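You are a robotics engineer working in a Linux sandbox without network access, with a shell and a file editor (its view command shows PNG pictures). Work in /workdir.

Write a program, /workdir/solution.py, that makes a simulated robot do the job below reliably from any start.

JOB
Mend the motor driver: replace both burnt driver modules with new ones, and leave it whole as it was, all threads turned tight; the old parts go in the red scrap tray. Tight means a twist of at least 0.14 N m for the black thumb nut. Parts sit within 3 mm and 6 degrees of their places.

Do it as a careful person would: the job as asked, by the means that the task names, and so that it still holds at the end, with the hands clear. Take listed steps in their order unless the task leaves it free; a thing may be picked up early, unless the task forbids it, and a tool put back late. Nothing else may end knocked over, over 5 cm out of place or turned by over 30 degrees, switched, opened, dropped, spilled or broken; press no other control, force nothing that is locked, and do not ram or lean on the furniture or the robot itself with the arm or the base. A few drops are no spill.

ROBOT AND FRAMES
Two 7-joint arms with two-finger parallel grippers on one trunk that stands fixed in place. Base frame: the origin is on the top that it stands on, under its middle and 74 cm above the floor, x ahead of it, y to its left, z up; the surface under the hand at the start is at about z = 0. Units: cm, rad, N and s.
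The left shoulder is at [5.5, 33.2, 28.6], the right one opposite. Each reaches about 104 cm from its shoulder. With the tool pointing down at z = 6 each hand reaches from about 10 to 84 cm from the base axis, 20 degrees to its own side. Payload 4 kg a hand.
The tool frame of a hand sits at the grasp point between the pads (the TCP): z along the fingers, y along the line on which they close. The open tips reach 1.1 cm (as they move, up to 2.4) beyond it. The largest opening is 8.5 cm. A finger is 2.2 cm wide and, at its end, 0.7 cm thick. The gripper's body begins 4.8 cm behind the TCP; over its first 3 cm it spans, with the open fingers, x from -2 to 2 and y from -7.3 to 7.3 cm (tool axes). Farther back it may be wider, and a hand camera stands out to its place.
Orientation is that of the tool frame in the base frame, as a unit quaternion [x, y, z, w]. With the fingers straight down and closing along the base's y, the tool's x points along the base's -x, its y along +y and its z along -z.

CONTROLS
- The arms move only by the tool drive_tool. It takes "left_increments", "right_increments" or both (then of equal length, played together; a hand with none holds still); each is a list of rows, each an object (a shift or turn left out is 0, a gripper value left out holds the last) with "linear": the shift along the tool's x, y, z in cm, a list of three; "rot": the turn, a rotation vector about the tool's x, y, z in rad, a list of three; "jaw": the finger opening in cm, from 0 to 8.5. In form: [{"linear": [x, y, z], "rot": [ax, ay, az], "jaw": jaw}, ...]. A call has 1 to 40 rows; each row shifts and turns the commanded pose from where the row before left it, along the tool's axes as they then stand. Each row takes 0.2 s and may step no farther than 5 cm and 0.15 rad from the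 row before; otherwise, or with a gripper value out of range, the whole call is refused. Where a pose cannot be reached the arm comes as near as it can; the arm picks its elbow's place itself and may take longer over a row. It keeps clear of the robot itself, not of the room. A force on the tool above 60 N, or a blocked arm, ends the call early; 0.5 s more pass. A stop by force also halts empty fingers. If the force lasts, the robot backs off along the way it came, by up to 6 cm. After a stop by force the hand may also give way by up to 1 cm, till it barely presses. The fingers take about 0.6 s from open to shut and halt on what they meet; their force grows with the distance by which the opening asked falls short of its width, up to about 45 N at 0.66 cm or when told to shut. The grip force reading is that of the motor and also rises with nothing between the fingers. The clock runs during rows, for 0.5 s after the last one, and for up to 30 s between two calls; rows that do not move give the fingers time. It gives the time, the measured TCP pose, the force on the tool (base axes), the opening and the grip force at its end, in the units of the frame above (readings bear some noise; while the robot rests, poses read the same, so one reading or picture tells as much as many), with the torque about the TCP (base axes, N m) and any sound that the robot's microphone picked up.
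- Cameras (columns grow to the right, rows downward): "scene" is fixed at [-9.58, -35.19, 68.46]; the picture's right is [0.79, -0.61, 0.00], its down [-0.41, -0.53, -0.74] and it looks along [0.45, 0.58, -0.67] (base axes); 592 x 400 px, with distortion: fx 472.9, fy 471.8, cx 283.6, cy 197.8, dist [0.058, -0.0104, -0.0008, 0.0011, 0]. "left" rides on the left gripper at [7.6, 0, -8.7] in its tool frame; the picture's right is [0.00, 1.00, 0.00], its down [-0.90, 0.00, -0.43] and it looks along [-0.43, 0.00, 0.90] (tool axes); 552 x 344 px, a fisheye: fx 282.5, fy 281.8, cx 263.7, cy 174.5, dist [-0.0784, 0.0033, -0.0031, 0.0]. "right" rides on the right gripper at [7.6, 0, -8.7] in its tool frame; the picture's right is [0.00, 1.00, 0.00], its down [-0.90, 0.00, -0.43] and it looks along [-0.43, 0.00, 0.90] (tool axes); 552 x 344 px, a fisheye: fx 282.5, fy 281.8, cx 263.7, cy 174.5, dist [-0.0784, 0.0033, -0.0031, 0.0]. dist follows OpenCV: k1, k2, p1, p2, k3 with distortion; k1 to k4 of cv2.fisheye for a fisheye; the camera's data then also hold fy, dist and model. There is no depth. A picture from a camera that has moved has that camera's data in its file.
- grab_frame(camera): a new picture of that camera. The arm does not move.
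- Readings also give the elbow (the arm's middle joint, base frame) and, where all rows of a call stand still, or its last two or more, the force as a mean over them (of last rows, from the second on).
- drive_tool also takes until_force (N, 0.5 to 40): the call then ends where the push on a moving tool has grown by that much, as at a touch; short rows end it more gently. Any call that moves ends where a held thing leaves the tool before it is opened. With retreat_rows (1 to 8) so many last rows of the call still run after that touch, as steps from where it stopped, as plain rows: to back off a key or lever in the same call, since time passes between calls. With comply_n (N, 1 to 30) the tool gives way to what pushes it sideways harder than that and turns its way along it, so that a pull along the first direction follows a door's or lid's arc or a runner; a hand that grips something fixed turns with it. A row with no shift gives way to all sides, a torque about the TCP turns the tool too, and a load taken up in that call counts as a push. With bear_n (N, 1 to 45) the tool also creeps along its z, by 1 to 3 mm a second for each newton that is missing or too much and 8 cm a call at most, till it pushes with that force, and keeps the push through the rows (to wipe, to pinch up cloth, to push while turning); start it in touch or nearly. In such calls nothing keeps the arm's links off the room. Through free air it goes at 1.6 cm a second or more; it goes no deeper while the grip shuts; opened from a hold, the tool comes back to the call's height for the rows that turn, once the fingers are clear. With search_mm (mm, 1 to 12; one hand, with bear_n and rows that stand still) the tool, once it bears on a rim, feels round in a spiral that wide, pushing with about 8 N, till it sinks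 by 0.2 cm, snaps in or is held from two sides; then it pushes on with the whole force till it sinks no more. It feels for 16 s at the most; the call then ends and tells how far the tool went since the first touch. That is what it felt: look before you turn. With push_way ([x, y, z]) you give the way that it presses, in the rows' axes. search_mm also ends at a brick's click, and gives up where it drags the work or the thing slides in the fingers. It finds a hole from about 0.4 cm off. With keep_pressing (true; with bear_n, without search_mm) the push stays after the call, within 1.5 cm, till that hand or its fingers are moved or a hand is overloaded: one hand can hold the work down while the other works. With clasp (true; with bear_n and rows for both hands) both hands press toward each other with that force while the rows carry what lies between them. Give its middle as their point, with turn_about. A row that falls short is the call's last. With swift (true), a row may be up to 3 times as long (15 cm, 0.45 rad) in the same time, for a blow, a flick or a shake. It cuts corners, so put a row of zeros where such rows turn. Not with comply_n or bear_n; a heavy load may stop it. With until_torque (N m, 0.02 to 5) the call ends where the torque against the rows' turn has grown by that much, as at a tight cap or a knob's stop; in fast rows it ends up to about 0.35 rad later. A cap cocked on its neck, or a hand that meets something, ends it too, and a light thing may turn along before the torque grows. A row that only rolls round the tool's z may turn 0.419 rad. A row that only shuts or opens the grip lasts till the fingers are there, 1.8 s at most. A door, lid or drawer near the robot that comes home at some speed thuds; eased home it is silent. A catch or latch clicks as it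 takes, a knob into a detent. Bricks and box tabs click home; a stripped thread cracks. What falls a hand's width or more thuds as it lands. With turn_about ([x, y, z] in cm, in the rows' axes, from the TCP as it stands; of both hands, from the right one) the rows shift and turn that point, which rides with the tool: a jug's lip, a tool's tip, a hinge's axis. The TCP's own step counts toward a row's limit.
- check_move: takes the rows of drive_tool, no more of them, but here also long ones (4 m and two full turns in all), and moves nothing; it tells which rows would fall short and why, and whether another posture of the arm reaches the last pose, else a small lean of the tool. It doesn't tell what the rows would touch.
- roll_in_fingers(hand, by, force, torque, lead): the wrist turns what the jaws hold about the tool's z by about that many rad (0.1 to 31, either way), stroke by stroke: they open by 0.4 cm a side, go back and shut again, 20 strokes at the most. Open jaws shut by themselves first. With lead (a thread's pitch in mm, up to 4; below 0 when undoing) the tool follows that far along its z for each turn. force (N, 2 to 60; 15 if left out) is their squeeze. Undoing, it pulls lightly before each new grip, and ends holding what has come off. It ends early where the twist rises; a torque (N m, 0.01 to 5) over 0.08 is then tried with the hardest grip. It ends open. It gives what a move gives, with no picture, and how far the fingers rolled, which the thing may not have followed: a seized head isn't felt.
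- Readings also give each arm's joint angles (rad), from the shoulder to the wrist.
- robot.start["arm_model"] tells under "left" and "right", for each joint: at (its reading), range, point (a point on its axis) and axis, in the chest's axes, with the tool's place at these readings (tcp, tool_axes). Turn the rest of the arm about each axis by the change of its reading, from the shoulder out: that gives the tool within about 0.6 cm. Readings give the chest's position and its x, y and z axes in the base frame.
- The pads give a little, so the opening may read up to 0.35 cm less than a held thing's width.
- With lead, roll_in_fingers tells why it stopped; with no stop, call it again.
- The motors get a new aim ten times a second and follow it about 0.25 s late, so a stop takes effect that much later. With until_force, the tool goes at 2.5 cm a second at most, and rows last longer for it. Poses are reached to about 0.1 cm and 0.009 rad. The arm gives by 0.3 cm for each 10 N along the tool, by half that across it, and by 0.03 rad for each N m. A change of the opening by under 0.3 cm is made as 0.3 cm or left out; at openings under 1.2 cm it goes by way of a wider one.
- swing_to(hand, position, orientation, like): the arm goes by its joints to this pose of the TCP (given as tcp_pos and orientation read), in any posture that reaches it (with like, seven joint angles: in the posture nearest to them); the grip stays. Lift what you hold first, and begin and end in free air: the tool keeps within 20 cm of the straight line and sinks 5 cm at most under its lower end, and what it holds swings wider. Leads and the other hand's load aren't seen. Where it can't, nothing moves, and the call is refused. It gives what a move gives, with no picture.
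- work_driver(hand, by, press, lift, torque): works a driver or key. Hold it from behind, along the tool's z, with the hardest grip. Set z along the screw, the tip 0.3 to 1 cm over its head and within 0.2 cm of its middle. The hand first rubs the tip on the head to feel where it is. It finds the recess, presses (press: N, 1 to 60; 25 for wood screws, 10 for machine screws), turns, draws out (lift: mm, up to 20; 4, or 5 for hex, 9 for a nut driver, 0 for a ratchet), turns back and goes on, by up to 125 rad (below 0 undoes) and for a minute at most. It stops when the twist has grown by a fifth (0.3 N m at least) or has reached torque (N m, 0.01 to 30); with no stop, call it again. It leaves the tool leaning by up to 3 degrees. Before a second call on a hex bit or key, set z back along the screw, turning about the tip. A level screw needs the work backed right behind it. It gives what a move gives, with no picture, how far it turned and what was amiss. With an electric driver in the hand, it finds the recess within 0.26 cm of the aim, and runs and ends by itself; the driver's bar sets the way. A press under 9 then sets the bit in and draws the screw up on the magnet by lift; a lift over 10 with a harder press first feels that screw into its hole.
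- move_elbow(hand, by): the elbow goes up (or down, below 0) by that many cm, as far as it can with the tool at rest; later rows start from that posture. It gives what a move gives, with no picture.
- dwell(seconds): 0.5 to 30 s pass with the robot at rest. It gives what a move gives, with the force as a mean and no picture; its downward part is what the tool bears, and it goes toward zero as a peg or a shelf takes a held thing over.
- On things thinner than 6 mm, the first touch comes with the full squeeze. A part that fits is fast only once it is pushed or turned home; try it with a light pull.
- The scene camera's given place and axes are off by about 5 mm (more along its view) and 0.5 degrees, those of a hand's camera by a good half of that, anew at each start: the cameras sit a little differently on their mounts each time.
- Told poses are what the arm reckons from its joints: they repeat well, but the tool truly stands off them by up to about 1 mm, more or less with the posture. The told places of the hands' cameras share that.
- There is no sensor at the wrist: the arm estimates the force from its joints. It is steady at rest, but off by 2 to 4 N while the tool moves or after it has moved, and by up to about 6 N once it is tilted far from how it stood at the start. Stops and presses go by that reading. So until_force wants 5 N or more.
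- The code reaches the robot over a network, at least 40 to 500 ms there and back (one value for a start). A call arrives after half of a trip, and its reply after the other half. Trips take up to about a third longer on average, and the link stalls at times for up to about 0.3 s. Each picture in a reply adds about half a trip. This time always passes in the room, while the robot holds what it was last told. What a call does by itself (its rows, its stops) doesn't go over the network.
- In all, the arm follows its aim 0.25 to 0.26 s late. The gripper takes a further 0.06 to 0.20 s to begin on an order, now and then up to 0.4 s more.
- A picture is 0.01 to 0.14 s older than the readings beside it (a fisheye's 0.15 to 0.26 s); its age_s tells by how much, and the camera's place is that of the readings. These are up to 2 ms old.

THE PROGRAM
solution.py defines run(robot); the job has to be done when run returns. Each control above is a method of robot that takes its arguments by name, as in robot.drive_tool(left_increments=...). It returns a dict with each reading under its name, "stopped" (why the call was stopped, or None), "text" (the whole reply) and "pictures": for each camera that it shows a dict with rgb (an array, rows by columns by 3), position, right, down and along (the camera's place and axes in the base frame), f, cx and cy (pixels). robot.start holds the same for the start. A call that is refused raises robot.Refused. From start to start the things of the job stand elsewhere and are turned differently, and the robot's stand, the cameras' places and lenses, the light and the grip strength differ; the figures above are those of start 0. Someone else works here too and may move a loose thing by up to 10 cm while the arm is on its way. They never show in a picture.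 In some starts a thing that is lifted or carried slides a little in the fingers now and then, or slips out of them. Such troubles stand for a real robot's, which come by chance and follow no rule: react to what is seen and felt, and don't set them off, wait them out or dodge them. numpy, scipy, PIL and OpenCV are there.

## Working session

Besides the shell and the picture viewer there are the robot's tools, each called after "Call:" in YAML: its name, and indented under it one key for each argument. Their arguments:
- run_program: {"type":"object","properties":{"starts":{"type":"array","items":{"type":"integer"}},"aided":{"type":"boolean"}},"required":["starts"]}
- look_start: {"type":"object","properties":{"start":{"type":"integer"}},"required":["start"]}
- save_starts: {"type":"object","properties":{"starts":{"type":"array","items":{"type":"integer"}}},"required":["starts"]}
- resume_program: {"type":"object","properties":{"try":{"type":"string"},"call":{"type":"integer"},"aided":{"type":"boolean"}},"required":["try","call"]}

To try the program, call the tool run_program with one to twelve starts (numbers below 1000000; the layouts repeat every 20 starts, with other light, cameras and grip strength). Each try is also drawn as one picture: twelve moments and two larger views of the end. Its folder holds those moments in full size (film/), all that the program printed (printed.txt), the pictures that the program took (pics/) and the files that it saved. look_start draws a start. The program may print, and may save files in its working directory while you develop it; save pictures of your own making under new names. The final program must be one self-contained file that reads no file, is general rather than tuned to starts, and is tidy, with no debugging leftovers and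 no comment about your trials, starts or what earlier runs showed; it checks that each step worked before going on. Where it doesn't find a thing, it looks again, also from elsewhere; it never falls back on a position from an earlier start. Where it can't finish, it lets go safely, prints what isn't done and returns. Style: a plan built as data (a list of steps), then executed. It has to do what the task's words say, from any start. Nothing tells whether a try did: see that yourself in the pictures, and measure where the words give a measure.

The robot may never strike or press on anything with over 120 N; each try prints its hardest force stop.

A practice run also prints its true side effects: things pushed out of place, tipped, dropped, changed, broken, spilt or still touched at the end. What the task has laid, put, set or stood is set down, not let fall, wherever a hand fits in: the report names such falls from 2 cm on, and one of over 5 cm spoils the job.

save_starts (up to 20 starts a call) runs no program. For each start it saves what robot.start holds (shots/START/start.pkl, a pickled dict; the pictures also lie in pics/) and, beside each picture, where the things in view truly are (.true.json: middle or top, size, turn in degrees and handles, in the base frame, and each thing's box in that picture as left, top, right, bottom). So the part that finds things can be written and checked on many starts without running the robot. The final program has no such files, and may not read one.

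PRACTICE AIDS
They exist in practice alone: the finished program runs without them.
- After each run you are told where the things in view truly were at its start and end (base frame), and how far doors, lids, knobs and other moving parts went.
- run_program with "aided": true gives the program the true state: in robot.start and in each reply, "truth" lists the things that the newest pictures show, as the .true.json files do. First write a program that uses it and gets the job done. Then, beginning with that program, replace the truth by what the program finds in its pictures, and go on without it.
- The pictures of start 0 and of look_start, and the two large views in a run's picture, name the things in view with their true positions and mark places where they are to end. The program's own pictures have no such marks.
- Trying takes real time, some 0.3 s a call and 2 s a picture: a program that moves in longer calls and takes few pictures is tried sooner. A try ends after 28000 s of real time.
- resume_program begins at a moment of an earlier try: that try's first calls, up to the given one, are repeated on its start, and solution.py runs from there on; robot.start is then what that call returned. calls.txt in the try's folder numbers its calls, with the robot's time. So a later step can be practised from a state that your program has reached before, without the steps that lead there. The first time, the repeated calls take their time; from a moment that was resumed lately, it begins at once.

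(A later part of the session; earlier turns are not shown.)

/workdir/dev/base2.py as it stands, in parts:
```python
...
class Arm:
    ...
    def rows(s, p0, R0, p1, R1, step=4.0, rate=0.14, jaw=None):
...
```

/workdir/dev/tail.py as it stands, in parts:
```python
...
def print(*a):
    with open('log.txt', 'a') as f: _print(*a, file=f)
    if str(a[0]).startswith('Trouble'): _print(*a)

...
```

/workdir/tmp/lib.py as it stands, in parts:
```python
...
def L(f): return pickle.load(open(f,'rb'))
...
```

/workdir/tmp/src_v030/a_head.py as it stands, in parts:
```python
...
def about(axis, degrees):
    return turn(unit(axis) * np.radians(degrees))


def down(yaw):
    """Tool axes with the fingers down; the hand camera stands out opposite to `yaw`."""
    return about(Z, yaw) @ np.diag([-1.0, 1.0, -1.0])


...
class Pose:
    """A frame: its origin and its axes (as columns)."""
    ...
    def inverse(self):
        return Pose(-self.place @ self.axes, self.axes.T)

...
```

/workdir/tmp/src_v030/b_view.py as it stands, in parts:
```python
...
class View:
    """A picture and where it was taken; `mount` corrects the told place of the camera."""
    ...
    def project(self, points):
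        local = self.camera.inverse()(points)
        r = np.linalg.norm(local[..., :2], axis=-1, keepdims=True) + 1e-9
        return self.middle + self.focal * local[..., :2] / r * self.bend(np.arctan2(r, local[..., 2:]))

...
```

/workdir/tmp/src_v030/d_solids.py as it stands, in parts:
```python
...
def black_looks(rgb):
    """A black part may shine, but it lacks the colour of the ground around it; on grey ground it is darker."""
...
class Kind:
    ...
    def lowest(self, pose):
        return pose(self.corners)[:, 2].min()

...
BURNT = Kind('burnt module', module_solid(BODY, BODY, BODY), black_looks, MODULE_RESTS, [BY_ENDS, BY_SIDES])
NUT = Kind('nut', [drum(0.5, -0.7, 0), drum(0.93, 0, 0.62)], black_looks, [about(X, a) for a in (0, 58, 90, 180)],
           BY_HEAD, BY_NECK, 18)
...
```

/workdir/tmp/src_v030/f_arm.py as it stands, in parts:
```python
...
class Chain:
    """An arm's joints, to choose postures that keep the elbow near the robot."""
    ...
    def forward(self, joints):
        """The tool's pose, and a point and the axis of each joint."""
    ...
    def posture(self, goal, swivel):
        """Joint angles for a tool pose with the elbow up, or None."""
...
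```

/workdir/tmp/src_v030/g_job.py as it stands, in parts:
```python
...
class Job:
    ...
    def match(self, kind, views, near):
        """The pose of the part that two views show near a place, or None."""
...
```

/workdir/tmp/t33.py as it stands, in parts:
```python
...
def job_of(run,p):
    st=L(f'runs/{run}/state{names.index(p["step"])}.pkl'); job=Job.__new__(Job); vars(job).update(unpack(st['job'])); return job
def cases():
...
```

```bash
cd /workdir && cat src/c_edges.py; cat tmp/lib.py; cat tmp/sum.py; cat tmp/t33.py; ls runs | tail -30
```

```text
# ---------------------------------------------------------------- plates, by their edges

# The ways in which a fit may move a thing: rows of (shift, turn) in base axes.
ANY_WAY = np.eye(6)
SLIDE, SLIDE_AND_RISE = ANY_WAY[[0, 1, 5]], ANY_WAY[[0, 1, 2, 5]]


class Edges:
    """For marks on a thing (point, normal): where the image falls most steeply along each normal."""

    def __init__(self, view, image, pose, marks, reach):
        points, normals = (np.array(a, float) for a in zip(*marks))
        offsets = np.arange(-reach, reach + 0.01, 0.02)
        pixels = view.project(pose(points[:, None] + normals[:, None] * offsets[:, None]))
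        fall = -np.gradient(cv2.GaussianBlur(view.sample(image, pixels), (0, 0), 2.5, sigmaY=0.01), axis=1)
        best, steepest = fall.argmax(axis=1), fall.max(axis=1)
        inside = ((pixels > 2) & (pixels < np.array(image.shape[::-1]) - 3)).all(axis=(1, 2))
        clear = inside & (best > 0) & (best < len(offsets) - 1) & (steepest > max(0.6, 0.2 * np.median(steepest)))
        tangent = view.project(pose(points + 0.05 * np.cross(Z, normals))) - view.project(pose(points))
        across = tangent[:, ::-1] * [1, -1]
        across *= 2 * reach / (across * (pixels[:, -1] - pixels[:, 0])).sum(axis=1, keepdims=True)
        self.view, self.points, self.across = view, points[clear], across[clear]
        self.pixels = pixels[np.arange(len(best)), best][clear]
        self.in_sight = max(inside.sum(), len(marks) * 0.7)

    def gaps(self, pose):
        return ((self.view.project(pose(self.points)) - self.pixels) * self.across).sum(axis=1)

    def share(self, pose):
        return (np.abs(self.gaps(pose)) < 0.08).sum() / self.in_sight


def fit_edges(view, image, pose, marks, reaches, free):
    """Move a pose till its marks lie on edges of the image; also gives the share that do."""
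    for reach in reaches:
        edges = Edges(view, image, pose, marks, reach)
        step = least_squares(lambda v: np.r_[edges.gaps(pose.nudged(v @ free)), 0.03 * v],
                             np.zeros(len(free)), loss='cauchy', f_scale=reach / 5, max_nfev=15).x
        pose = pose.nudged(step @ free)
    return pose, edges.share(pose)


def spokes(count):
    return [about(Z, 360 * k / count) @ X for k in range(count)]


class Plate:
    """A plate that sits on the two studs. Its origin is the middle of its top, its y runs along it."""
    HALF_X, HALF_Y = 2.2, 8.6
    name, thickness, top, piled = '', 0, 0, 0   # `top` on the studs, `piled` when set aside

    def rim(self, view, pose):
        """Marks on those sides of the top under which no wall shows."""
        eye = pose.inverse()(view.camera.place)
        marks = [([s * self.HALF_X, y, 0], s * X) for s in (-1, 1) for y in np.linspace(-8, 8, 33)]
        marks += [([x, s * self.HALF_Y, 0], s * Y) for s in (-1, 1) for x in np.linspace(-1.9, 1.9, 20)]
        return [(point, normal) for point, normal in marks if (eye - point) @ normal < 0.3]

    def image(self, view):
        return view.rgb.mean(axis=2)

    def fit(self, view, guess, free, doubt=0.0):
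        """Fit the plate, beginning at several places within `doubt` of the guess: its patterns repeat."""
        image, marks = self.image(view), self.marks(view, guess)
        shifts = np.arange(-doubt, doubt + 0.1, 0.25)
        starts = [guess.nudged(np.array([x, y, z, 0, 0, 0])) for x in shifts for y in shifts
                  for z in (shifts[::3] if free[:, 2].any() else [0])]
        starts.sort(key=lambda start: -Edges(view, image, start, marks, 0.25).share(start))
        return max((fit_edges(view, image, start, marks, (0.34, 0.34, 0.25, 0.16), free) for start in starts[:8]),
                   key=lambda fit: fit[1])

    def spot(self, view, z, cell=0.25):
        """Where on the level z the view looks most like this plate, and how much."""
        plan, corner = view.plan(self.feature(view), z, cell)
        grid = np.dstack(np.meshgrid(*[np.arange(-40, 41) * cell] * 2))
        best = (Pose([0, 0, z]), -np.inf)
        for yaw in range(-90, 90, 3):
            pattern = self.pattern(*np.abs(grid @ about(Z, yaw)[:2, :2]).transpose(2, 0, 1)).astype(np.float32)
            pattern = np.where(pattern > 0, pattern / pattern[pattern > 0].sum(), -pattern / pattern[pattern < 0].sum())
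            _, score, _, cells = cv2.minMaxLoc(cv2.matchTemplate(plan, pattern, cv2.TM_CCORR))
            if score > best[1]:
                best = (Pose([*(corner + (np.array(cells) + 40) * cell), z], about(Z, yaw)), score)
        return best


class Guard(Plate):
    name, thickness, top, piled = 'fan guard', 0.9, 7.5, 1.9
    SLOTS = np.arange(-9, 10) * 0.72

    def image(self, view):
        return 2 * view.rgb[..., 0] - view.rgb[..., 2]

    def marks(self, view, pose):
        return (self.rim(view, pose) + [([s * 1.75, y, 0], -s * X) for y in self.SLOTS for s in (-1, 1)]
                + [([x, y + s * 0.19, 0], -s * Y) for y in self.SLOTS for s in (-1, 1) for x in (-1.1, 0, 1.1)])

    def feature(self, view):
        r, g, b = cv2.split(view.rgb)
        yellow = (r > 70) & (b < 0.55 * g) & (g > 0.55 * r) & (g < 0.95 * r)
        return cv2.morphologyEx(yellow.astype(np.float32), cv2.MORPH_CLOSE, disc(9))

    def pattern(self, x, y):
        return 2 * ((x < 2.3) & (y < 8.7)) - 1 * ((x < 3.8) & (y < 9.7))


class Fan(Plate):
    name, thickness, top, piled = 'fan block', 1.2, 6.6, 3.1

    def marks(self, view, pose):
        return [(y * Y + 0.68 * spoke, spoke) for y in (-4.575, 0, 4.575) for spoke in spokes(20)]

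    def feature(self, view):
        return ramp(view.rgb.min(axis=2), 40, 110)

    def pattern(self, x, y):
        from_hub = np.hypot(x, np.minimum(y, np.abs(y - 4.575)))
        return 1 * (from_hub < 0.55) - 1 * ((from_hub > 1) & (x < 2) & (y < 7))


class Sink(Plate):
    name, thickness, top, piled = 'heat sink', 1.8, 5.4, 4.9
    FINS = np.arange(-4, 5) * 0.5275

    def marks(self, view, pose):
        return ([([x + s * 0.1, y, 0], s * X) for x in self.FINS for s in (-1, 1) for y in (-6, -3, 3, 6)]
                + [([x + 0.26, s * 6.98, 0], -s * Y) for x in self.FINS[:-1] for s in (-1, 1)] * 3 + self.rim(view, pose)[::2])

    def feature(self, view):
        grey = view.rgb.min(axis=2)
        return ramp(cv2.blur(np.abs(grey - cv2.GaussianBlur(grey, (0, 0), 3)), (5, 5)), 4, 16)

    def pattern(self, x, y):
        return 2 * ((x < 2.3) & (y < 7.1)) - 1 * ((x < 3.8) & (y < 8.6))


GUARD, FAN, SINK = Guard(), Fan(), Sink()


def fit_mount(views, poses):
    """The camera's true seat on the hand: the one with which all views agree on the guard's pose."""
    start = Pose([*poses[0].place[:2], GUARD.top], about(Z, poses[0].yaw))
    numbers = np.zeros(9)

    def guard(numbers):
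        for view in views:
            view.remount(numbers[:6])
        return start.nudged(numbers[6:] @ SLIDE)

    def gaps(numbers):
        pose = guard(numbers)
        return np.concatenate([seen.gaps(pose) for seen in edges])

    for softness in (0.3, 0.05, 0.03):
        edges = [Edges(view, GUARD.image(view), pose, GUARD.marks(view, pose), 0.2) for view, pose in zip(views, poses)]
        numbers = least_squares(gaps, numbers, loss='soft_l1', f_scale=softness, x_scale='jac').x
        poses = [guard(numbers)] * len(views)
    return numbers[:6], poses[0], min(seen.share(poses[0]) for seen in edges)
import pickle,json,sys,glob,os
exec(''.join(open(f).read() for f in sorted(glob.glob('/workdir/src/[a-g]_*.py'))))
np.set_printoptions(suppress=True,precision=3,linewidth=200)
def L(f): return pickle.load(open(f,'rb'))
def T(p,n): return [t for t in p['truth'] if n in t['name'] and 'centre' in t]
# summary of a log with the truth of a named thing at each picture when it changed
exec(open('tmp/lib.py').read())
import re
run,word=sys.argv[1:3]; last=None; lo=int(sys.argv[3]) if len(sys.argv)>3 else 0; hi=int(sys.argv[4]) if len(sys.argv)>4 else 9999; n=0
for l in open(f'runs/{run}/log.txt'):
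    l=l.rstrip(); m=re.match(r'   (\d+) ',l)
    if m: n=int(m[1])
    if not lo<=n<=hi: continue
    if m and 'picture' in l:
        p=L(f'runs/{run}/p{n:03d}.pkl')
        c=[(t['centre'],t.get('tilt')) for t in T(p,word)] if p.get('truth') else None
        if c and c!=last: print('      truth',n,p['tcp'].round(1),c); last=c
    elif m:
        if re.search('blocked|above|overload|left the tool|thud|crack',l) or "'jaw'" in l and len(sys.argv)>5: print(re.sub(r'F \[[^]]*\]','',l)[:230])
    elif not l.startswith(('  option','  twist')) and not re.search(r' (0\.[6-9]|[1-9]\d*\.)\d{8,}$',l) or l.startswith(('again','  grip','guard','mount')): print(re.sub(r'(\.\d{3})\d+',r'\1',l)[:200])
exec(open('tmp/lib.py').read())
import re, time as tm
from multiprocessing import Pool
unpack = lambda v: Pose(*v[1:]) if isinstance(v, tuple) and len(v) == 3 and isinstance(v[0], str) else {k: unpack(x) for k, x in v.items()} if isinstance(v, dict) else v
names=[n for n,*_ in PLAN]
def job_of(run,p):
    st=L(f'runs/{run}/state{names.index(p["step"])}.pkl'); job=Job.__new__(Job); vars(job).update(unpack(st['job'])); return job
def cases():
    for run in sys.argv[2:]:
        fs=sorted(glob.glob(f'runs/{run}/p*.pkl'),key=lambda f:int(re.search(r'p(\d+)\.pkl',f)[1]))
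        ps=[L(f) for f in fs]
        for (f,a),b in zip(zip(fs,ps),ps[1:]):
            if abs(a['tcp'][2]-11.6)<0.2 and abs(b['tcp'][2]-11.6)<0.2 and abs(apart(a['tcp'],b['tcp'])-7)<0.4:
                for name,kind in (('red driver','NEW'),('thumb nut','NUT'),('burnt driver','BURNT')):
                    ts=[t for t in T(a,name) if apart(t['centre'],a['tcp'])<2.5 and t['centre'][2]<9]
                    if ts and kind in sys.argv[1]: yield run,f,a,b,kind,ts[0]
def one(c):
    run,f,a,b,kind,t=c; kind=globals()[kind]; t0=tm.time(); job=job_of(run,a)
    views=[View(p,p['mount']) for p in (a,b)]; out=[]
    globals()['print']=lambda *x: out.append(round(x[-1],3))
    pose=job.match(kind,views,a['tcp'])
    if pose is None: return f'{f} NONE {out} {t}'
    return f"{f} {pose.place-t['centre']} low {kind.lowest(pose):.2f} tilt {pose.tilt:.0f}/{t['tilt']} yaw {wrap(pose.yaw-t['yaw']):.0f} wrong {np.array(out)} {tm.time()-t0:.1f}s"
with Pool(2) as P:
    for r in P.imap(one,cases()): print(r,flush=True)
026_start9
027_start0
027_start1
027_start12
027_start14
027_start15
027_start16
027_start2
027_start9
028_start14
029_start0
029_start10
029_start13
029_start17
029_start18
029_start19
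029_start3
029_start4
029_start5
029_start6
029_start7
029_start8
030_start1
030_start12
030_start15
030_start17
030_start2
030_start3
030_start4
030_start9
```

```bash
cd /workdir && sed -i 's/for a in (0, 58, 90, 180)/for a in (0, 90, 180)/' src/d_solids.py && cat > tmp/t40.py <<'E'
# cases of nuts off the mat: crops and looks
exec(open('tmp/t33.py').read().split('def one')[0])
out=[]
for run,f,a,b,kind,t in cases():
    site=Pose(*a['site']); rel=site.inverse()(t['centre'])
    if rel[1]>11 and abs(rel[0])<10: continue
    out.append((run,f,a,b,t,rel))
    print(f,rel.round(1),t['tilt'])
pickle.dump(out,open('tmp/nutcases.pkl','wb'))
E
python3 tmp/t40.py NUT 029_start4 $(cd runs; ls -d 030_*) $(cd runs; ls -d 027_* 029_* | grep -v start4$)
```

```text
runs/029_start4/p069.pkl [-9.4 -6.5  1.7] 180
runs/029_start4/p092.pkl [-9.4 -6.9  1.7] 180
runs/029_start4/p115.pkl [-9.3 -6.8  1.7] 180
runs/029_start4/p138.pkl [-9.4 -6.9  1.7] 180
runs/029_start4/p161.pkl [-9.4 -6.8  1.7] 180
runs/029_start4/p184.pkl [-9.3 -7.   1.7] 180
runs/029_start4/p211.pkl [-9.4 -6.9  1.7] 180
runs/029_start4/p234.pkl [-9.3 -7.   1.7] 180
runs/029_start4/p257.pkl [-9.3 -7.   1.7] 180
runs/029_start4/p279.pkl [-8.8 -6.7  1.7] 180
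runs/029_start4/p299.pkl [-9.4 -6.9  1.7] 180
runs/029_start4/p319.pkl [-9.4 -6.9  1.7] 180
runs/029_start4/p342.pkl [-9.4 -6.9  1.7] 180
runs/029_start4/p365.pkl [-9.3 -6.8  1.7] 180
runs/029_start4/p385.pkl [-9.4 -6.9  1.7] 180
runs/029_start4/p408.pkl [-9.4 -7.   1.7] 180
runs/030_start1/p070.pkl [10.  -1.4  2. ] 90
runs/030_start1/p148.pkl [-9.3 -7.1  1.7] 180
runs/030_start1/p168.pkl [-9.3 -7.1  1.7] 180
runs/030_start1/p191.pkl [-9.4 -7.   2. ] 90
runs/030_start1/p213.pkl [-9.3 -7.1  2. ] 90
runs/030_start1/p231.pkl [-9.4 -7.2  2. ] 90
runs/030_start1/p252.pkl [-9.5 -7.3  2. ] 90
runs/030_start1/p274.pkl [-9.3 -7.1  2. ] 90
runs/030_start1/p295.pkl [-9.4 -7.3  2. ] 90
runs/030_start1/p317.pkl [-9.3 -7.1  2. ] 90
runs/030_start15/p050.pkl [-0.  -7.8  8.7] 0
runs/030_start17/p054.pkl [ 1.7 -2.   8.2] 0
runs/030_start2/p044.pkl [ 0.1 -7.9  8.7] 0
runs/030_start2/p073.pkl [-16.1  -2.1   1.7] 180
runs/030_start2/p127.pkl [-10.   -6.8   3.3] 177
runs/030_start3/p127.pkl [-9.1 -6.9  1.7] 180
runs/030_start3/p149.pkl [-9.6 -7.   2. ] 90
runs/030_start3/p170.pkl [-9.1 -6.8  2. ] 90
runs/030_start3/p191.pkl [-9.2 -7.2  2. ] 90
runs/030_start3/p213.pkl [-9.1 -6.9  2. ] 90
runs/030_start3/p231.pkl [-8.9 -6.6  2. ] 90
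runs/030_start3/p253.pkl [-9.3 -7.1  2. ] 90
runs/030_start3/p271.pkl [-9.1 -6.9  2. ] 90
runs/030_start3/p292.pkl [-9.1 -6.8  2. ] 90
runs/030_start4/p048.pkl [ 0.  -7.9  8.7] 0
runs/030_start4/p169.pkl [-3.4 10.6  1.9] 51
runs/030_start4/p320.pkl [-3.4 10.6  1.9] 51
runs/030_start4/p458.pkl [-3.4 10.6  1.9] 51
runs/030_start9/p055.pkl [-0.  -7.9  8.7] 0
```

```bash
cd /workdir && cat > tmp/t41.py <<'E'
exec(open('tmp/lib.py').read())
cs=L('tmp/nutcases.pkl'); rows=[]
pick=['029_start4/p069','029_start4/p299','030_start1/p070','030_start1/p148','030_start1/p191','030_start2/p073','030_start3/p127','030_start3/p149','030_start4/p169','030_start17/p054','030_start15/p050','030_start9/p055']
for run,f,a,b,t,rel in cs:
    if f[5:-4] not in pick: continue
    row=[]
    for p in (a,b):
        v=View(p,p['mount']); u=v.project(np.array(t['centre'])).astype(int); r=36
        c=lambda im: cv2.resize(cv2.copyMakeBorder(im,r,r,r,r,0)[u[1]:u[1]+2*r,u[0]:u[0]+2*r],None,fx=2.6,fy=2.6,interpolation=cv2.INTER_CUBIC)
        row+=[np.clip(c(v.rgb)*1.3,0,255),np.dstack([c(black_looks(v.rgb)[...,0])*255]*3).clip(0,255)]
    im=np.uint8(np.hstack(row)).copy(); cv2.putText(im,f[5:-4]+f" {t['tilt']}",(2,12),0,0.45,(255,255,0)); rows.append(im)
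im=np.hstack([np.vstack(rows[:6]),np.vstack(rows[6:])]); cv2.imwrite('tmp/v.png',im[...,::-1])
E
python3 tmp/t41.py
```

```text
(no output)
```

View /workdir/tmp/v.png

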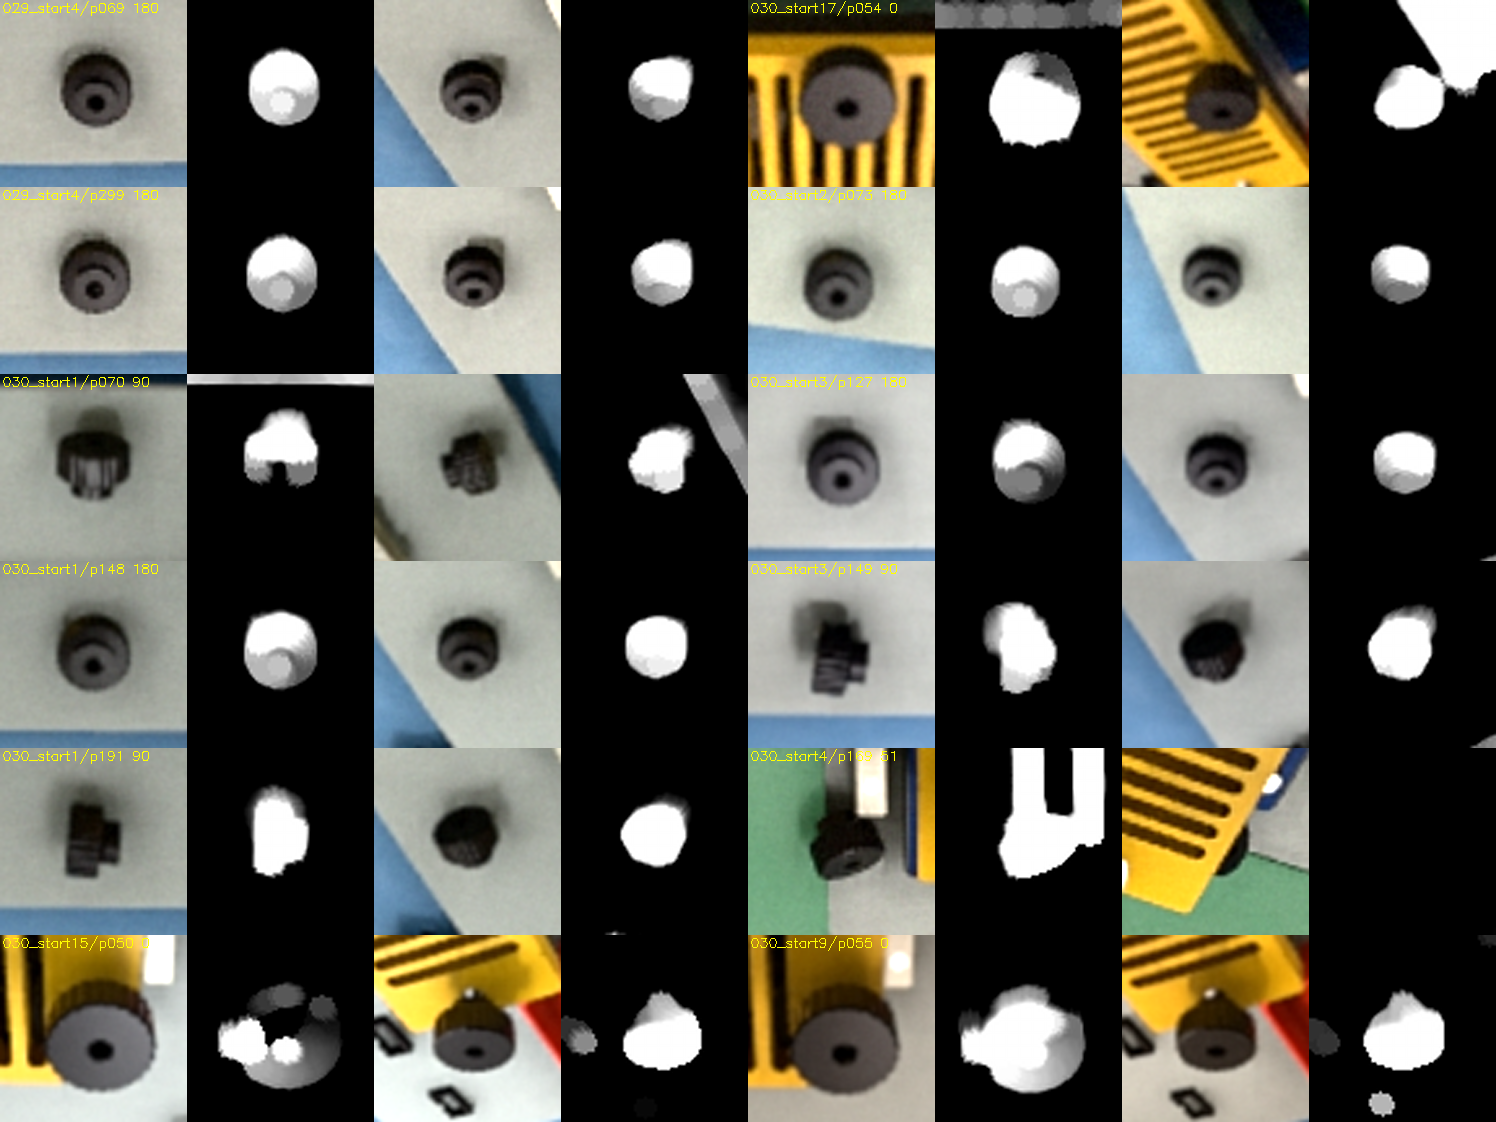

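```bash
cd /workdir && cat > tmp/t42.py <<'E'
exec(open('tmp/lib.py').read())
start=L('shots/0/start.pkl'); ch=Chain(start,'left')
print(ch.range, ch.points)
for spot,yaws in (((-9.3,-7),(90,270)),((-6,22),(90,270)),((-5,16),(270,90)),((-3,16),(270,90)),((0,20),(270,90))):
  print('spot',spot,yaws)
  for cx in (28.5,33.5):
    for cy in (2,7,12,17):
        out=[]
        for yaw,lean,z in ((yaws[0],-42,3.5),(yaws[0],-18,3.5),(yaws[1],60,3),(yaws[1],60,13),(yaws[1],42,3)):
            g=Pose([cx+spot[0],cy+spot[1],z],down(yaw)@about(Y,lean))
            r=None
            for sw in (-20,-32,-8,-44,4):
                j=ch.posture(g,sw)
                if j is not None:
                    el=ch.forward(j)[1][3]-[cx,cy,0]; r=f'{sw} el {el.round()} q6 {j[5]:.1f} q7 {j[6]:.1f}'; break
            out.append(r)
        print('  ',cx,cy,out)
E
python3 tmp/t42.py
```

```text
[[-3.054  3.054]
 [-2.199  2.199]
 [-3.054  3.054]
 [ 0.035  2.531]
 [-3.054  3.054]
 [-2.042  2.042]
 [-3.054  3.054]] [[ 5.977 32.992 15.77 ]
 [ 5.487 33.212 28.6  ]
 [ 9.173 43.044 46.84 ]
 [13.219 52.105 65.4  ]
 [30.993 41.682 62.2  ]
 [40.135 36.626 60.41 ]
 [40.135 36.616 43.67 ]]
spot (-9.3, -7) (90, 270)
   28.5 2 ['-20 el [-21.  -7.  47.] q6 1.5 q7 0.4', '-20 el [-23.  -1.  56.] q6 1.0 q7 0.6', '-20 el [-19. -10.  37.] q6 1.9 q7 -2.8', None, '-20 el [-21.  -7.  47.] q6 1.5 q7 -2.7']
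   28.5 7 ['-20 el [-22. -10.  50.] q6 1.4 q7 0.4', '-20 el [-23.  -4.  58.] q6 0.9 q7 0.6', '-20 el [-20. -14.  41.] q6 1.8 q7 -2.8', '-20 el [-21. -12.  47.] q6 1.9 q7 -2.7', '-20 el [-22. -11.  49.] q6 1.4 q7 -2.7']
   28.5 12 ['-20 el [-22. -14.  52.] q6 1.3 q7 0.5', '-20 el [-23.  -7.  60.] q6 0.8 q7 0.7', '-20 el [-21. -18.  43.] q6 1.6 q7 -2.7', '-20 el [-22. -15.  50.] q6 1.7 q7 -2.7', '-20 el [-22. -14.  51.] q6 1.3 q7 -2.7']
   28.5 17 ['-20 el [-22. -18.  54.] q6 1.1 q7 0.5', '-20 el [-23. -11.  61.] q6 0.7 q7 0.8', '-20 el [-21. -23.  45.] q6 1.5 q7 -2.7', '-20 el [-22. -18.  53.] q6 1.6 q7 -2.7', '-20 el [-22. -18.  53.] q6 1.1 q7 -2.7']
   33.5 2 ['-20 el [-23.  -7.  46.] q6 1.6 q7 0.5', '-20 el [-25.  -1.  56.] q6 1.0 q7 0.6', '-20 el [-21. -10.  36.] q6 2.0 q7 -2.7', None, '-20 el [-23.  -7.  46.] q6 1.5 q7 -2.7']
   33.5 7 ['-20 el [-23. -11.  49.] q6 1.4 q7 0.5', '-20 el [-25.  -4.  58.] q6 0.9 q7 0.7', '-20 el [-22. -14.  40.] q6 1.8 q7 -2.7', '-20 el [-23. -12.  47.] q6 1.9 q7 -2.7', '-20 el [-23. -11.  49.] q6 1.4 q7 -2.7']
   33.5 12 ['-20 el [-23. -14.  51.] q6 1.3 q7 0.5', '-20 el [-24.  -8.  59.] q6 0.8 q7 0.8', '-20 el [-22. -18.  43.] q6 1.6 q7 -2.7', '-20 el [-23. -15.  50.] q6 1.7 q7 -2.6', '-20 el [-23. -14.  51.] q6 1.3 q7 -2.6']
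   33.5 17 ['-20 el [-23. -18.  53.] q6 1.1 q7 0.5', '-20 el [-24. -11.  60.] q6 0.7 q7 0.9', '-20 el [-22. -22.  45.] q6 1.5 q7 -2.7', '-20 el [-24. -19.  52.] q6 1.6 q7 -2.6', '-20 el [-23. -18.  53.] q6 1.1 q7 -2.6']
spot (-6, 22) (90, 270)
   28.5 2 ['-20 el [-17.  -1.  56.] q6 0.7 q7 0.6', '4 el [-6. 16. 64.] q6 0.4 q7 0.0', '-20 el [-17.  -6.  48.] q6 1.0 q7 -2.7', '-20 el [-19.  -0.  57.] q6 1.2 q7 -2.7', '-20 el [-17.  -1.  55.] q6 0.7 q7 -2.6']
   28.5 7 ['-20 el [-15.  -5.  56.] q6 0.6 q7 0.6', None, '-20 el [-15. -10.  48.] q6 0.9 q7 -2.7', '-20 el [-18.  -4.  57.] q6 1.1 q7 -2.7', '-20 el [-14.  -5.  56.] q6 0.6 q7 -2.6']
   28.5 12 ['-20 el [-11.  -9.  56.] q6 0.4 q7 0.5', None, '-20 el [-12. -15.  48.] q6 0.7 q7 -2.8', '-20 el [-16.  -8.  58.] q6 1.0 q7 -2.7', '-20 el [-11. -10.  55.] q6 0.4 q7 -2.7']
   28.5 17 [None, None, '-20 el [ -8. -19.  46.] q6 0.6 q7 -3.0', '-20 el [-13. -13.  58.] q6 0.8 q7 -2.8', None]
   33.5 2 ['-20 el [-18.   0.  56.] q6 0.8 q7 0.6', '-20 el [-17.   8.  62.] q6 0.4 q7 1.2', '-20 el [-17.  -5.  48.] q6 1.1 q7 -2.7', '-20 el [-20.  -0.  56.] q6 1.3 q7 -2.6', '-20 el [-18.  -0.  55.] q6 0.8 q7 -2.5']
   33.5 7 ['-20 el [-16.  -4.  56.] q6 0.6 q7 0.6', '-20 el [-14.   5.  62.] q6 0.3 q7 1.4', '-20 el [-15.  -9.  48.] q6 0.9 q7 -2.7', '-20 el [-19.  -4.  57.] q6 1.1 q7 -2.6', '-20 el [-15.  -4.  56.] q6 0.6 q7 -2.6']
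   33.5 12 ['-20 el [-13.  -7.  56.] q6 0.5 q7 0.5', None, '-20 el [-13. -13.  48.] q6 0.8 q7 -2.8', '-20 el [-17.  -8.  58.] q6 1.0 q7 -2.7', '-20 el [-12.  -8.  56.] q6 0.5 q7 -2.7']
   33.5 17 ['-20 el [ -9. -10.  56.] q6 0.4 q7 0.3', None, '-20 el [ -9. -17.  47.] q6 0.6 q7 -3.0', '-20 el [-15. -11.  58.] q6 0.9 q7 -2.7', '-20 el [ -8. -10.  55.] q6 0.3 q7 -2.9']
spot (-5, 16) (270, 90)
   28.5 2 [None, None, None, None, None]
   28.5 7 [None, None, '-20 el [12. 44. 45.] q6 1.1 q7 -2.5', None, None]
   28.5 12 [None, None, '-20 el [ 9. 43. 47.] q6 1.1 q7 -2.6', '-20 el [ 3. 36. 58.] q6 1.3 q7 -2.8', None]
   28.5 17 ['-20 el [ 5. 32. 56.] q6 0.9 q7 0.4', None, '-20 el [ 6. 40. 48.] q6 1.2 q7 -2.7', '-20 el [ 2. 34. 58.] q6 1.4 q7 -2.9', '-20 el [ 6. 32. 55.] q6 0.9 q7 -2.7']
   33.5 2 [None, None, '-20 el [10. 38. 46.] q6 1.3 q7 -2.6', None, None]
   33.5 7 [None, None, '-20 el [ 8. 39. 47.] q6 1.2 q7 -2.7', '-20 el [ 1. 34. 58.] q6 1.4 q7 -2.9', None]
   33.5 12 ['-20 el [ 3. 29. 56.] q6 1.0 q7 0.3', None, '-20 el [ 6. 38. 48.] q6 1.2 q7 -2.8', '-20 el [ 0. 33. 58.] q6 1.4 q7 -3.0', '-20 el [ 4. 30. 55.] q6 1.0 q7 -2.8']
   33.5 17 ['-20 el [ 2. 28. 56.] q6 1.0 q7 0.3', None, '-20 el [ 4. 37. 48.] q6 1.3 q7 -2.8', '-20 el [-1. 31. 57.] q6 1.4 q7 -3.0', '-20 el [ 2. 29. 56.] q6 1.0 q7 -2.9']
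spot (-3, 16) (270, 90)
   28.5 2 [None, None, None, None, None]
   28.5 7 [None, None, '-20 el [13. 42. 46.] q6 1.2 q7 -2.6', '-20 el [ 6. 36. 58.] q6 1.3 q7 -2.8', None]
   28.5 12 [None, None, '-20 el [10. 41. 47.] q6 1.2 q7 -2.7', '-20 el [ 4. 35. 58.] q6 1.3 q7 -2.9', None]
   28.5 17 ['-20 el [ 6. 30. 56.] q6 1.0 q7 0.4', None, '-20 el [ 7. 39. 48.] q6 1.2 q7 -2.8', '-20 el [ 3. 33. 58.] q6 1.4 q7 -2.9', '-20 el [ 6. 31. 55.] q6 1.0 q7 -2.8']
   33.5 2 ['4 el [ 2. 40. 57.] q6 0.7 q7 0.3', '4 el [-5. 28. 64.] q6 0.3 q7 -0.3', '-20 el [10. 37. 46.] q6 1.3 q7 -2.7', '-20 el [ 2. 33. 58.] q6 1.4 q7 -3.0', '4 el [ 2. 40. 57.] q6 0.7 q7 -2.9']
   33.5 7 ['-20 el [ 4. 28. 56.] q6 1.1 q7 0.3', None, '-20 el [ 8. 37. 47.] q6 1.3 q7 -2.7', '-20 el [ 2. 33. 58.] q6 1.4 q7 -3.0', '-20 el [ 5. 28. 55.] q6 1.1 q7 -2.8']
   33.5 12 ['-20 el [ 4. 28. 56.] q6 1.0 q7 0.3', '4 el [-6. 27. 64.] q6 0.3 q7 -0.3', '-20 el [ 6. 37. 48.] q6 1.3 q7 -2.8', '-20 el [ 1. 32. 58.] q6 1.4 q7 -3.0', '-20 el [ 4. 28. 56.] q6 1.0 q7 -2.9']
   33.5 17 ['-20 el [ 2. 27. 56.] q6 1.1 q7 0.2', '-20 el [-2. 14. 62.] q6 0.7 q7 0.0', '-20 el [ 4. 35. 48.] q6 1.3 q7 -2.9', '-32 el [ 4. 27. 54.] q6 1.6 q7 -2.9', '-20 el [ 3. 28. 56.] q6 1.1 q7 -2.9']
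spot (0, 20) (270, 90)
   28.5 2 [None, None, '-20 el [14. 43. 47.] q6 1.2 q7 -2.7', '-20 el [ 7. 38. 58.] q6 1.3 q7 -2.9', None]
   28.5 7 ['-20 el [ 9. 33. 56.] q6 1.0 q7 0.3', None, '-20 el [11. 43. 48.] q6 1.2 q7 -2.7', '-20 el [ 5. 37. 58.] q6 1.4 q7 -2.9', '-20 el [ 9. 34. 55.] q6 1.0 q7 -2.8']
   28.5 12 ['-20 el [ 7. 33. 56.] q6 1.0 q7 0.3', None, '-20 el [ 9. 41. 48.] q6 1.3 q7 -2.8', '-20 el [ 4. 36. 58.] q6 1.4 q7 -3.0', '-20 el [ 7. 33. 56.] q6 1.0 q7 -2.8']
   28.5 17 ['-20 el [ 6. 31. 56.] q6 1.1 q7 0.2', '-20 el [ 3. 19. 62.] q6 0.7 q7 0.1', '-20 el [ 7. 39. 48.] q6 1.3 q7 -2.9', '-32 el [ 8. 30. 54.] q6 1.6 q7 -2.9', '-20 el [ 6. 31. 55.] q6 1.1 q7 -2.9']
   33.5 2 ['-20 el [ 4. 31. 56.] q6 1.1 q7 0.2', '-20 el [-5. 19. 62.] q6 0.7 q7 -0.3', '-20 el [ 9. 40. 48.] q6 1.3 q7 -2.8', '-32 el [ 5. 31. 55.] q6 1.6 q7 -3.0', '-20 el [ 5. 31. 56.] q6 1.1 q7 -3.0']
   33.5 7 ['-20 el [ 4. 31. 56.] q6 1.1 q7 0.2', '-20 el [-3. 18. 62.] q6 0.7 q7 -0.2', '-20 el [ 7. 39. 48.] q6 1.3 q7 -2.9', '-32 el [ 5. 30. 55.] q6 1.6 q7 -3.0', '-20 el [ 4. 31. 56.] q6 1.1 q7 -3.0']
   33.5 12 ['-20 el [ 3. 30. 56.] q6 1.1 q7 0.1', '-20 el [-2. 18. 62.] q6 0.7 q7 -0.1', '-20 el [ 6. 38. 48.] q6 1.4 q7 -2.9', '-32 el [ 5. 29. 54.] q6 1.7 q7 -3.0', '-20 el [ 4. 30. 55.] q6 1.1 q7 -3.0']
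   33.5 17 ['-20 el [ 2. 29. 56.] q6 1.1 q7 0.1', '-20 el [-2. 17. 62.] q6 0.7 q7 -0.1', '-20 el [ 4. 36. 48.] q6 1.4 q7 -3.0', '-32 el [ 4. 28. 54.] q6 1.7 q7 -3.0', '-32 el [ 6. 25. 52.] q6 1.3 q7 -2.9']
```

View /workdir/start0/pics/000_scene.png

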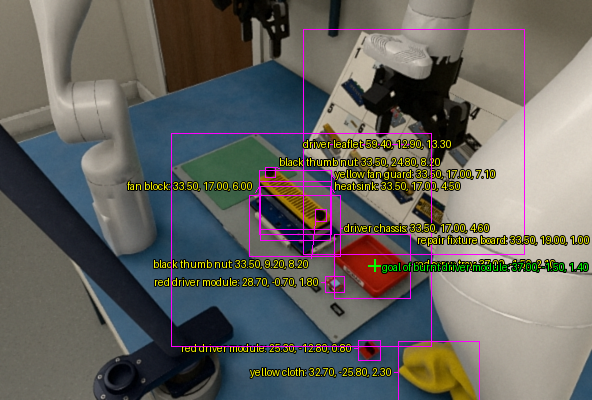

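```bash
cd /workdir && cat > tmp/t43.py <<'E'
exec(open('tmp/t33.py').read().split('def one')[0])
def one(c):
    run,f,a,b,t,rel=c; t0=tm.time(); job=job_of(run,a); job.others=[]
    views=[View(p,p['mount']) for p in (a,b)]; out=[]
    globals()['print']=lambda *x: out.append(round(x[-1],3))
    pose=job.match(NUT,views,a['tcp'])
    if pose is None: return f'{f} NONE {out} {t["centre"]} {t["tilt"]}'
    return f"{f} {pose.place-t['centre']} low {NUT.lowest(pose):.2f} tilt {pose.tilt:.0f}/{t['tilt']} {'BAD' if abs(pose.tilt-t['tilt'])>10 else ''} wrong {np.array(out)} {tm.time()-t0:.1f}s"
cs=L('tmp/nutcases.pkl'); cs=[c for i,c in enumerate(cs) if not (c[0]=='029_start4' and i%4) and c[5][2]<8.5]
with Pool(2) as P:
    for r in P.imap(one,cs): print(r,flush=True)
E
time python3 tmp/t43.py
```

```text
runs/029_start4/p069.pkl [ 0.137  0.034 -0.08 ] low 1.00 tilt 180/180  wrong [0.076] 1.4s
runs/029_start4/p161.pkl [ 0.17   0.051 -0.08 ] low 1.00 tilt 180/180  wrong [0.081] 1.3s
runs/029_start4/p257.pkl [ 0.186  0.088 -0.08 ] low 1.00 tilt 180/180  wrong [0.083] 1.4s
runs/029_start4/p342.pkl [ 0.211  0.004 -0.08 ] low 1.00 tilt 180/180  wrong [0.075] 1.5s
runs/030_start1/p070.pkl NONE [np.float64(0.504), np.float64(1.448), np.float64(0.505)] [38.5, 5.7, 2.0] 90
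runs/030_start1/p148.pkl [ 0.13   0.139 -0.08 ] low 1.00 tilt 180/180  wrong [0.072] 1.5s
runs/030_start1/p168.pkl [ 0.129  0.138 -0.08 ] low 1.00 tilt 180/180  wrong [0.067] 1.5s
runs/030_start1/p191.pkl [ 0.079  0.105 -0.07 ] low 1.00 tilt 90/90  wrong [0.115] 1.2s
runs/030_start1/p213.pkl [ 0.13  -0.024 -0.3  ] low 1.00 tilt 0/90 BAD wrong [0.153] 2.7s
runs/030_start1/p231.pkl [ 0.151 -0.05  -0.3  ] low 1.00 tilt 0/90 BAD wrong [0.162] 3.0s
runs/030_start1/p252.pkl [ 0.166  0.21  -0.601] low 0.70 tilt 0/90 BAD wrong [0.058] 1.6s
runs/030_start1/p274.pkl [ 0.14  -0.034 -0.3  ] low 1.00 tilt 0/90 BAD wrong [0.152] 2.9s
runs/030_start1/p295.pkl [ 0.081  0.203 -0.3  ] low 1.00 tilt 0/90 BAD wrong [0.07] 1.8s
runs/030_start1/p317.pkl [ 0.146  0.003 -0.3  ] low 1.00 tilt 0/90 BAD wrong [0.152] 2.5s
runs/030_start17/p054.pkl NONE [np.float64(0.785)] [35.3, 15.0, 8.2] 0
runs/030_start2/p073.pkl [-0.069  0.179 -0.686] low 0.31 tilt 0/180 BAD wrong [0.092] 1.5s
runs/030_start2/p127.pkl NONE [] [23.4, 0.3, 3.3] 177
runs/030_start3/p127.pkl [ 0.132  0.125 -0.08 ] low 1.00 tilt 180/180  wrong [0.173] 3.0s
runs/030_start3/p149.pkl [ 0.058  0.278 -0.623] low 0.68 tilt 0/90 BAD wrong [0.163] 2.8s
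runs/030_start3/p170.pkl [ 0.203  0.091 -0.3  ] low 1.00 tilt 0/90 BAD wrong [0.203] 2.9s
runs/030_start3/p191.pkl [ 0.074  0.214 -0.11 ] low 1.27 tilt 180/90 BAD wrong [0.134] 2.9s
runs/030_start3/p213.pkl [ 0.21   0.107 -0.3  ] low 1.00 tilt 0/90 BAD wrong [0.193] 2.5s
runs/030_start3/p231.pkl [ 0.102 -0.064 -0.38 ] low 1.00 tilt 180/90 BAD wrong [0.141] 2.5s
runs/030_start3/p253.pkl [ 0.212  0.312 -0.69 ] low 0.61 tilt 0/90 BAD wrong [0.129] 1.6s
runs/030_start3/p271.pkl [ 0.043  0.234 -0.651] low 0.65 tilt 0/90 BAD wrong [0.165] 2.7s
runs/030_start3/p292.pkl [ 0.213  0.03  -0.3  ] low 1.00 tilt 0/90 BAD wrong [0.205] 2.7s
runs/030_start4/p169.pkl NONE [] [29.8, 22.3, 1.9] 51
runs/030_start4/p320.pkl NONE [] [29.8, 22.3, 1.9] 51
runs/030_start4/p458.pkl NONE [] [29.8, 22.3, 1.9] 51
real	0m30.466s
user	0m57.045s
sys	0m1.476s
```

```bash
cd /workdir && cat > tmp/t44.py <<'E'
exec(open('tmp/lib.py').read())
import matplotlib
cs=L('tmp/nutcases.pkl'); rows=[]
pick=['029_start4/p069','030_start1/p070','030_start1/p213','030_start1/p252','030_start3/p127','030_start3/p149','030_start3/p170','030_start3/p253']
for run,f,a,b,t,rel in cs:
    if f[5:-4] not in pick: continue
    row=[]
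    for p in (a,b):
        v=View(p,p['mount']); u=v.project(np.array(t['centre'])).astype(int); r=28
        c=lambda im: cv2.resize(cv2.copyMakeBorder(im,r,r,r,r,0)[u[1]:u[1]+2*r,u[0]:u[0]+2*r],None,fx=4,fy=4,interpolation=cv2.INTER_NEAREST)
        g=cv2.medianBlur(v.rgb.astype(np.uint8),101)+np.float32(1); s=cv2.GaussianBlur(v.rgb,(0,0),0.8)
        br=s.sum(2)/g.sum(2); q=np.clip((br*10).astype(int),0,9)
        pal=np.array([(0,0,0),(0,0,160),(0,160,255),(0,200,0),(255,255,0),(255,140,0),(255,0,0),(255,0,255),(200,200,200),(255,255,255)],np.float32)
        n=s/g; n=n/n.mean(2,keepdims=True)
        row+=[np.clip(c(v.rgb)*1.5,0,255),c(pal[q]),c(np.clip(128+(n-1)*600,0,255))]
    im=np.uint8(np.hstack(row)).copy(); cv2.putText(im,f[5:-4]+f" {t['tilt']}",(2,12),0,0.45,(255,255,0)); rows.append(im)
cv2.imwrite('tmp/v.png',np.vstack(rows)[...,::-1])
E
sed -i '/import matplotlib/d' tmp/t44.py; python3 tmp/t44.py
```

```text
(no output)
```

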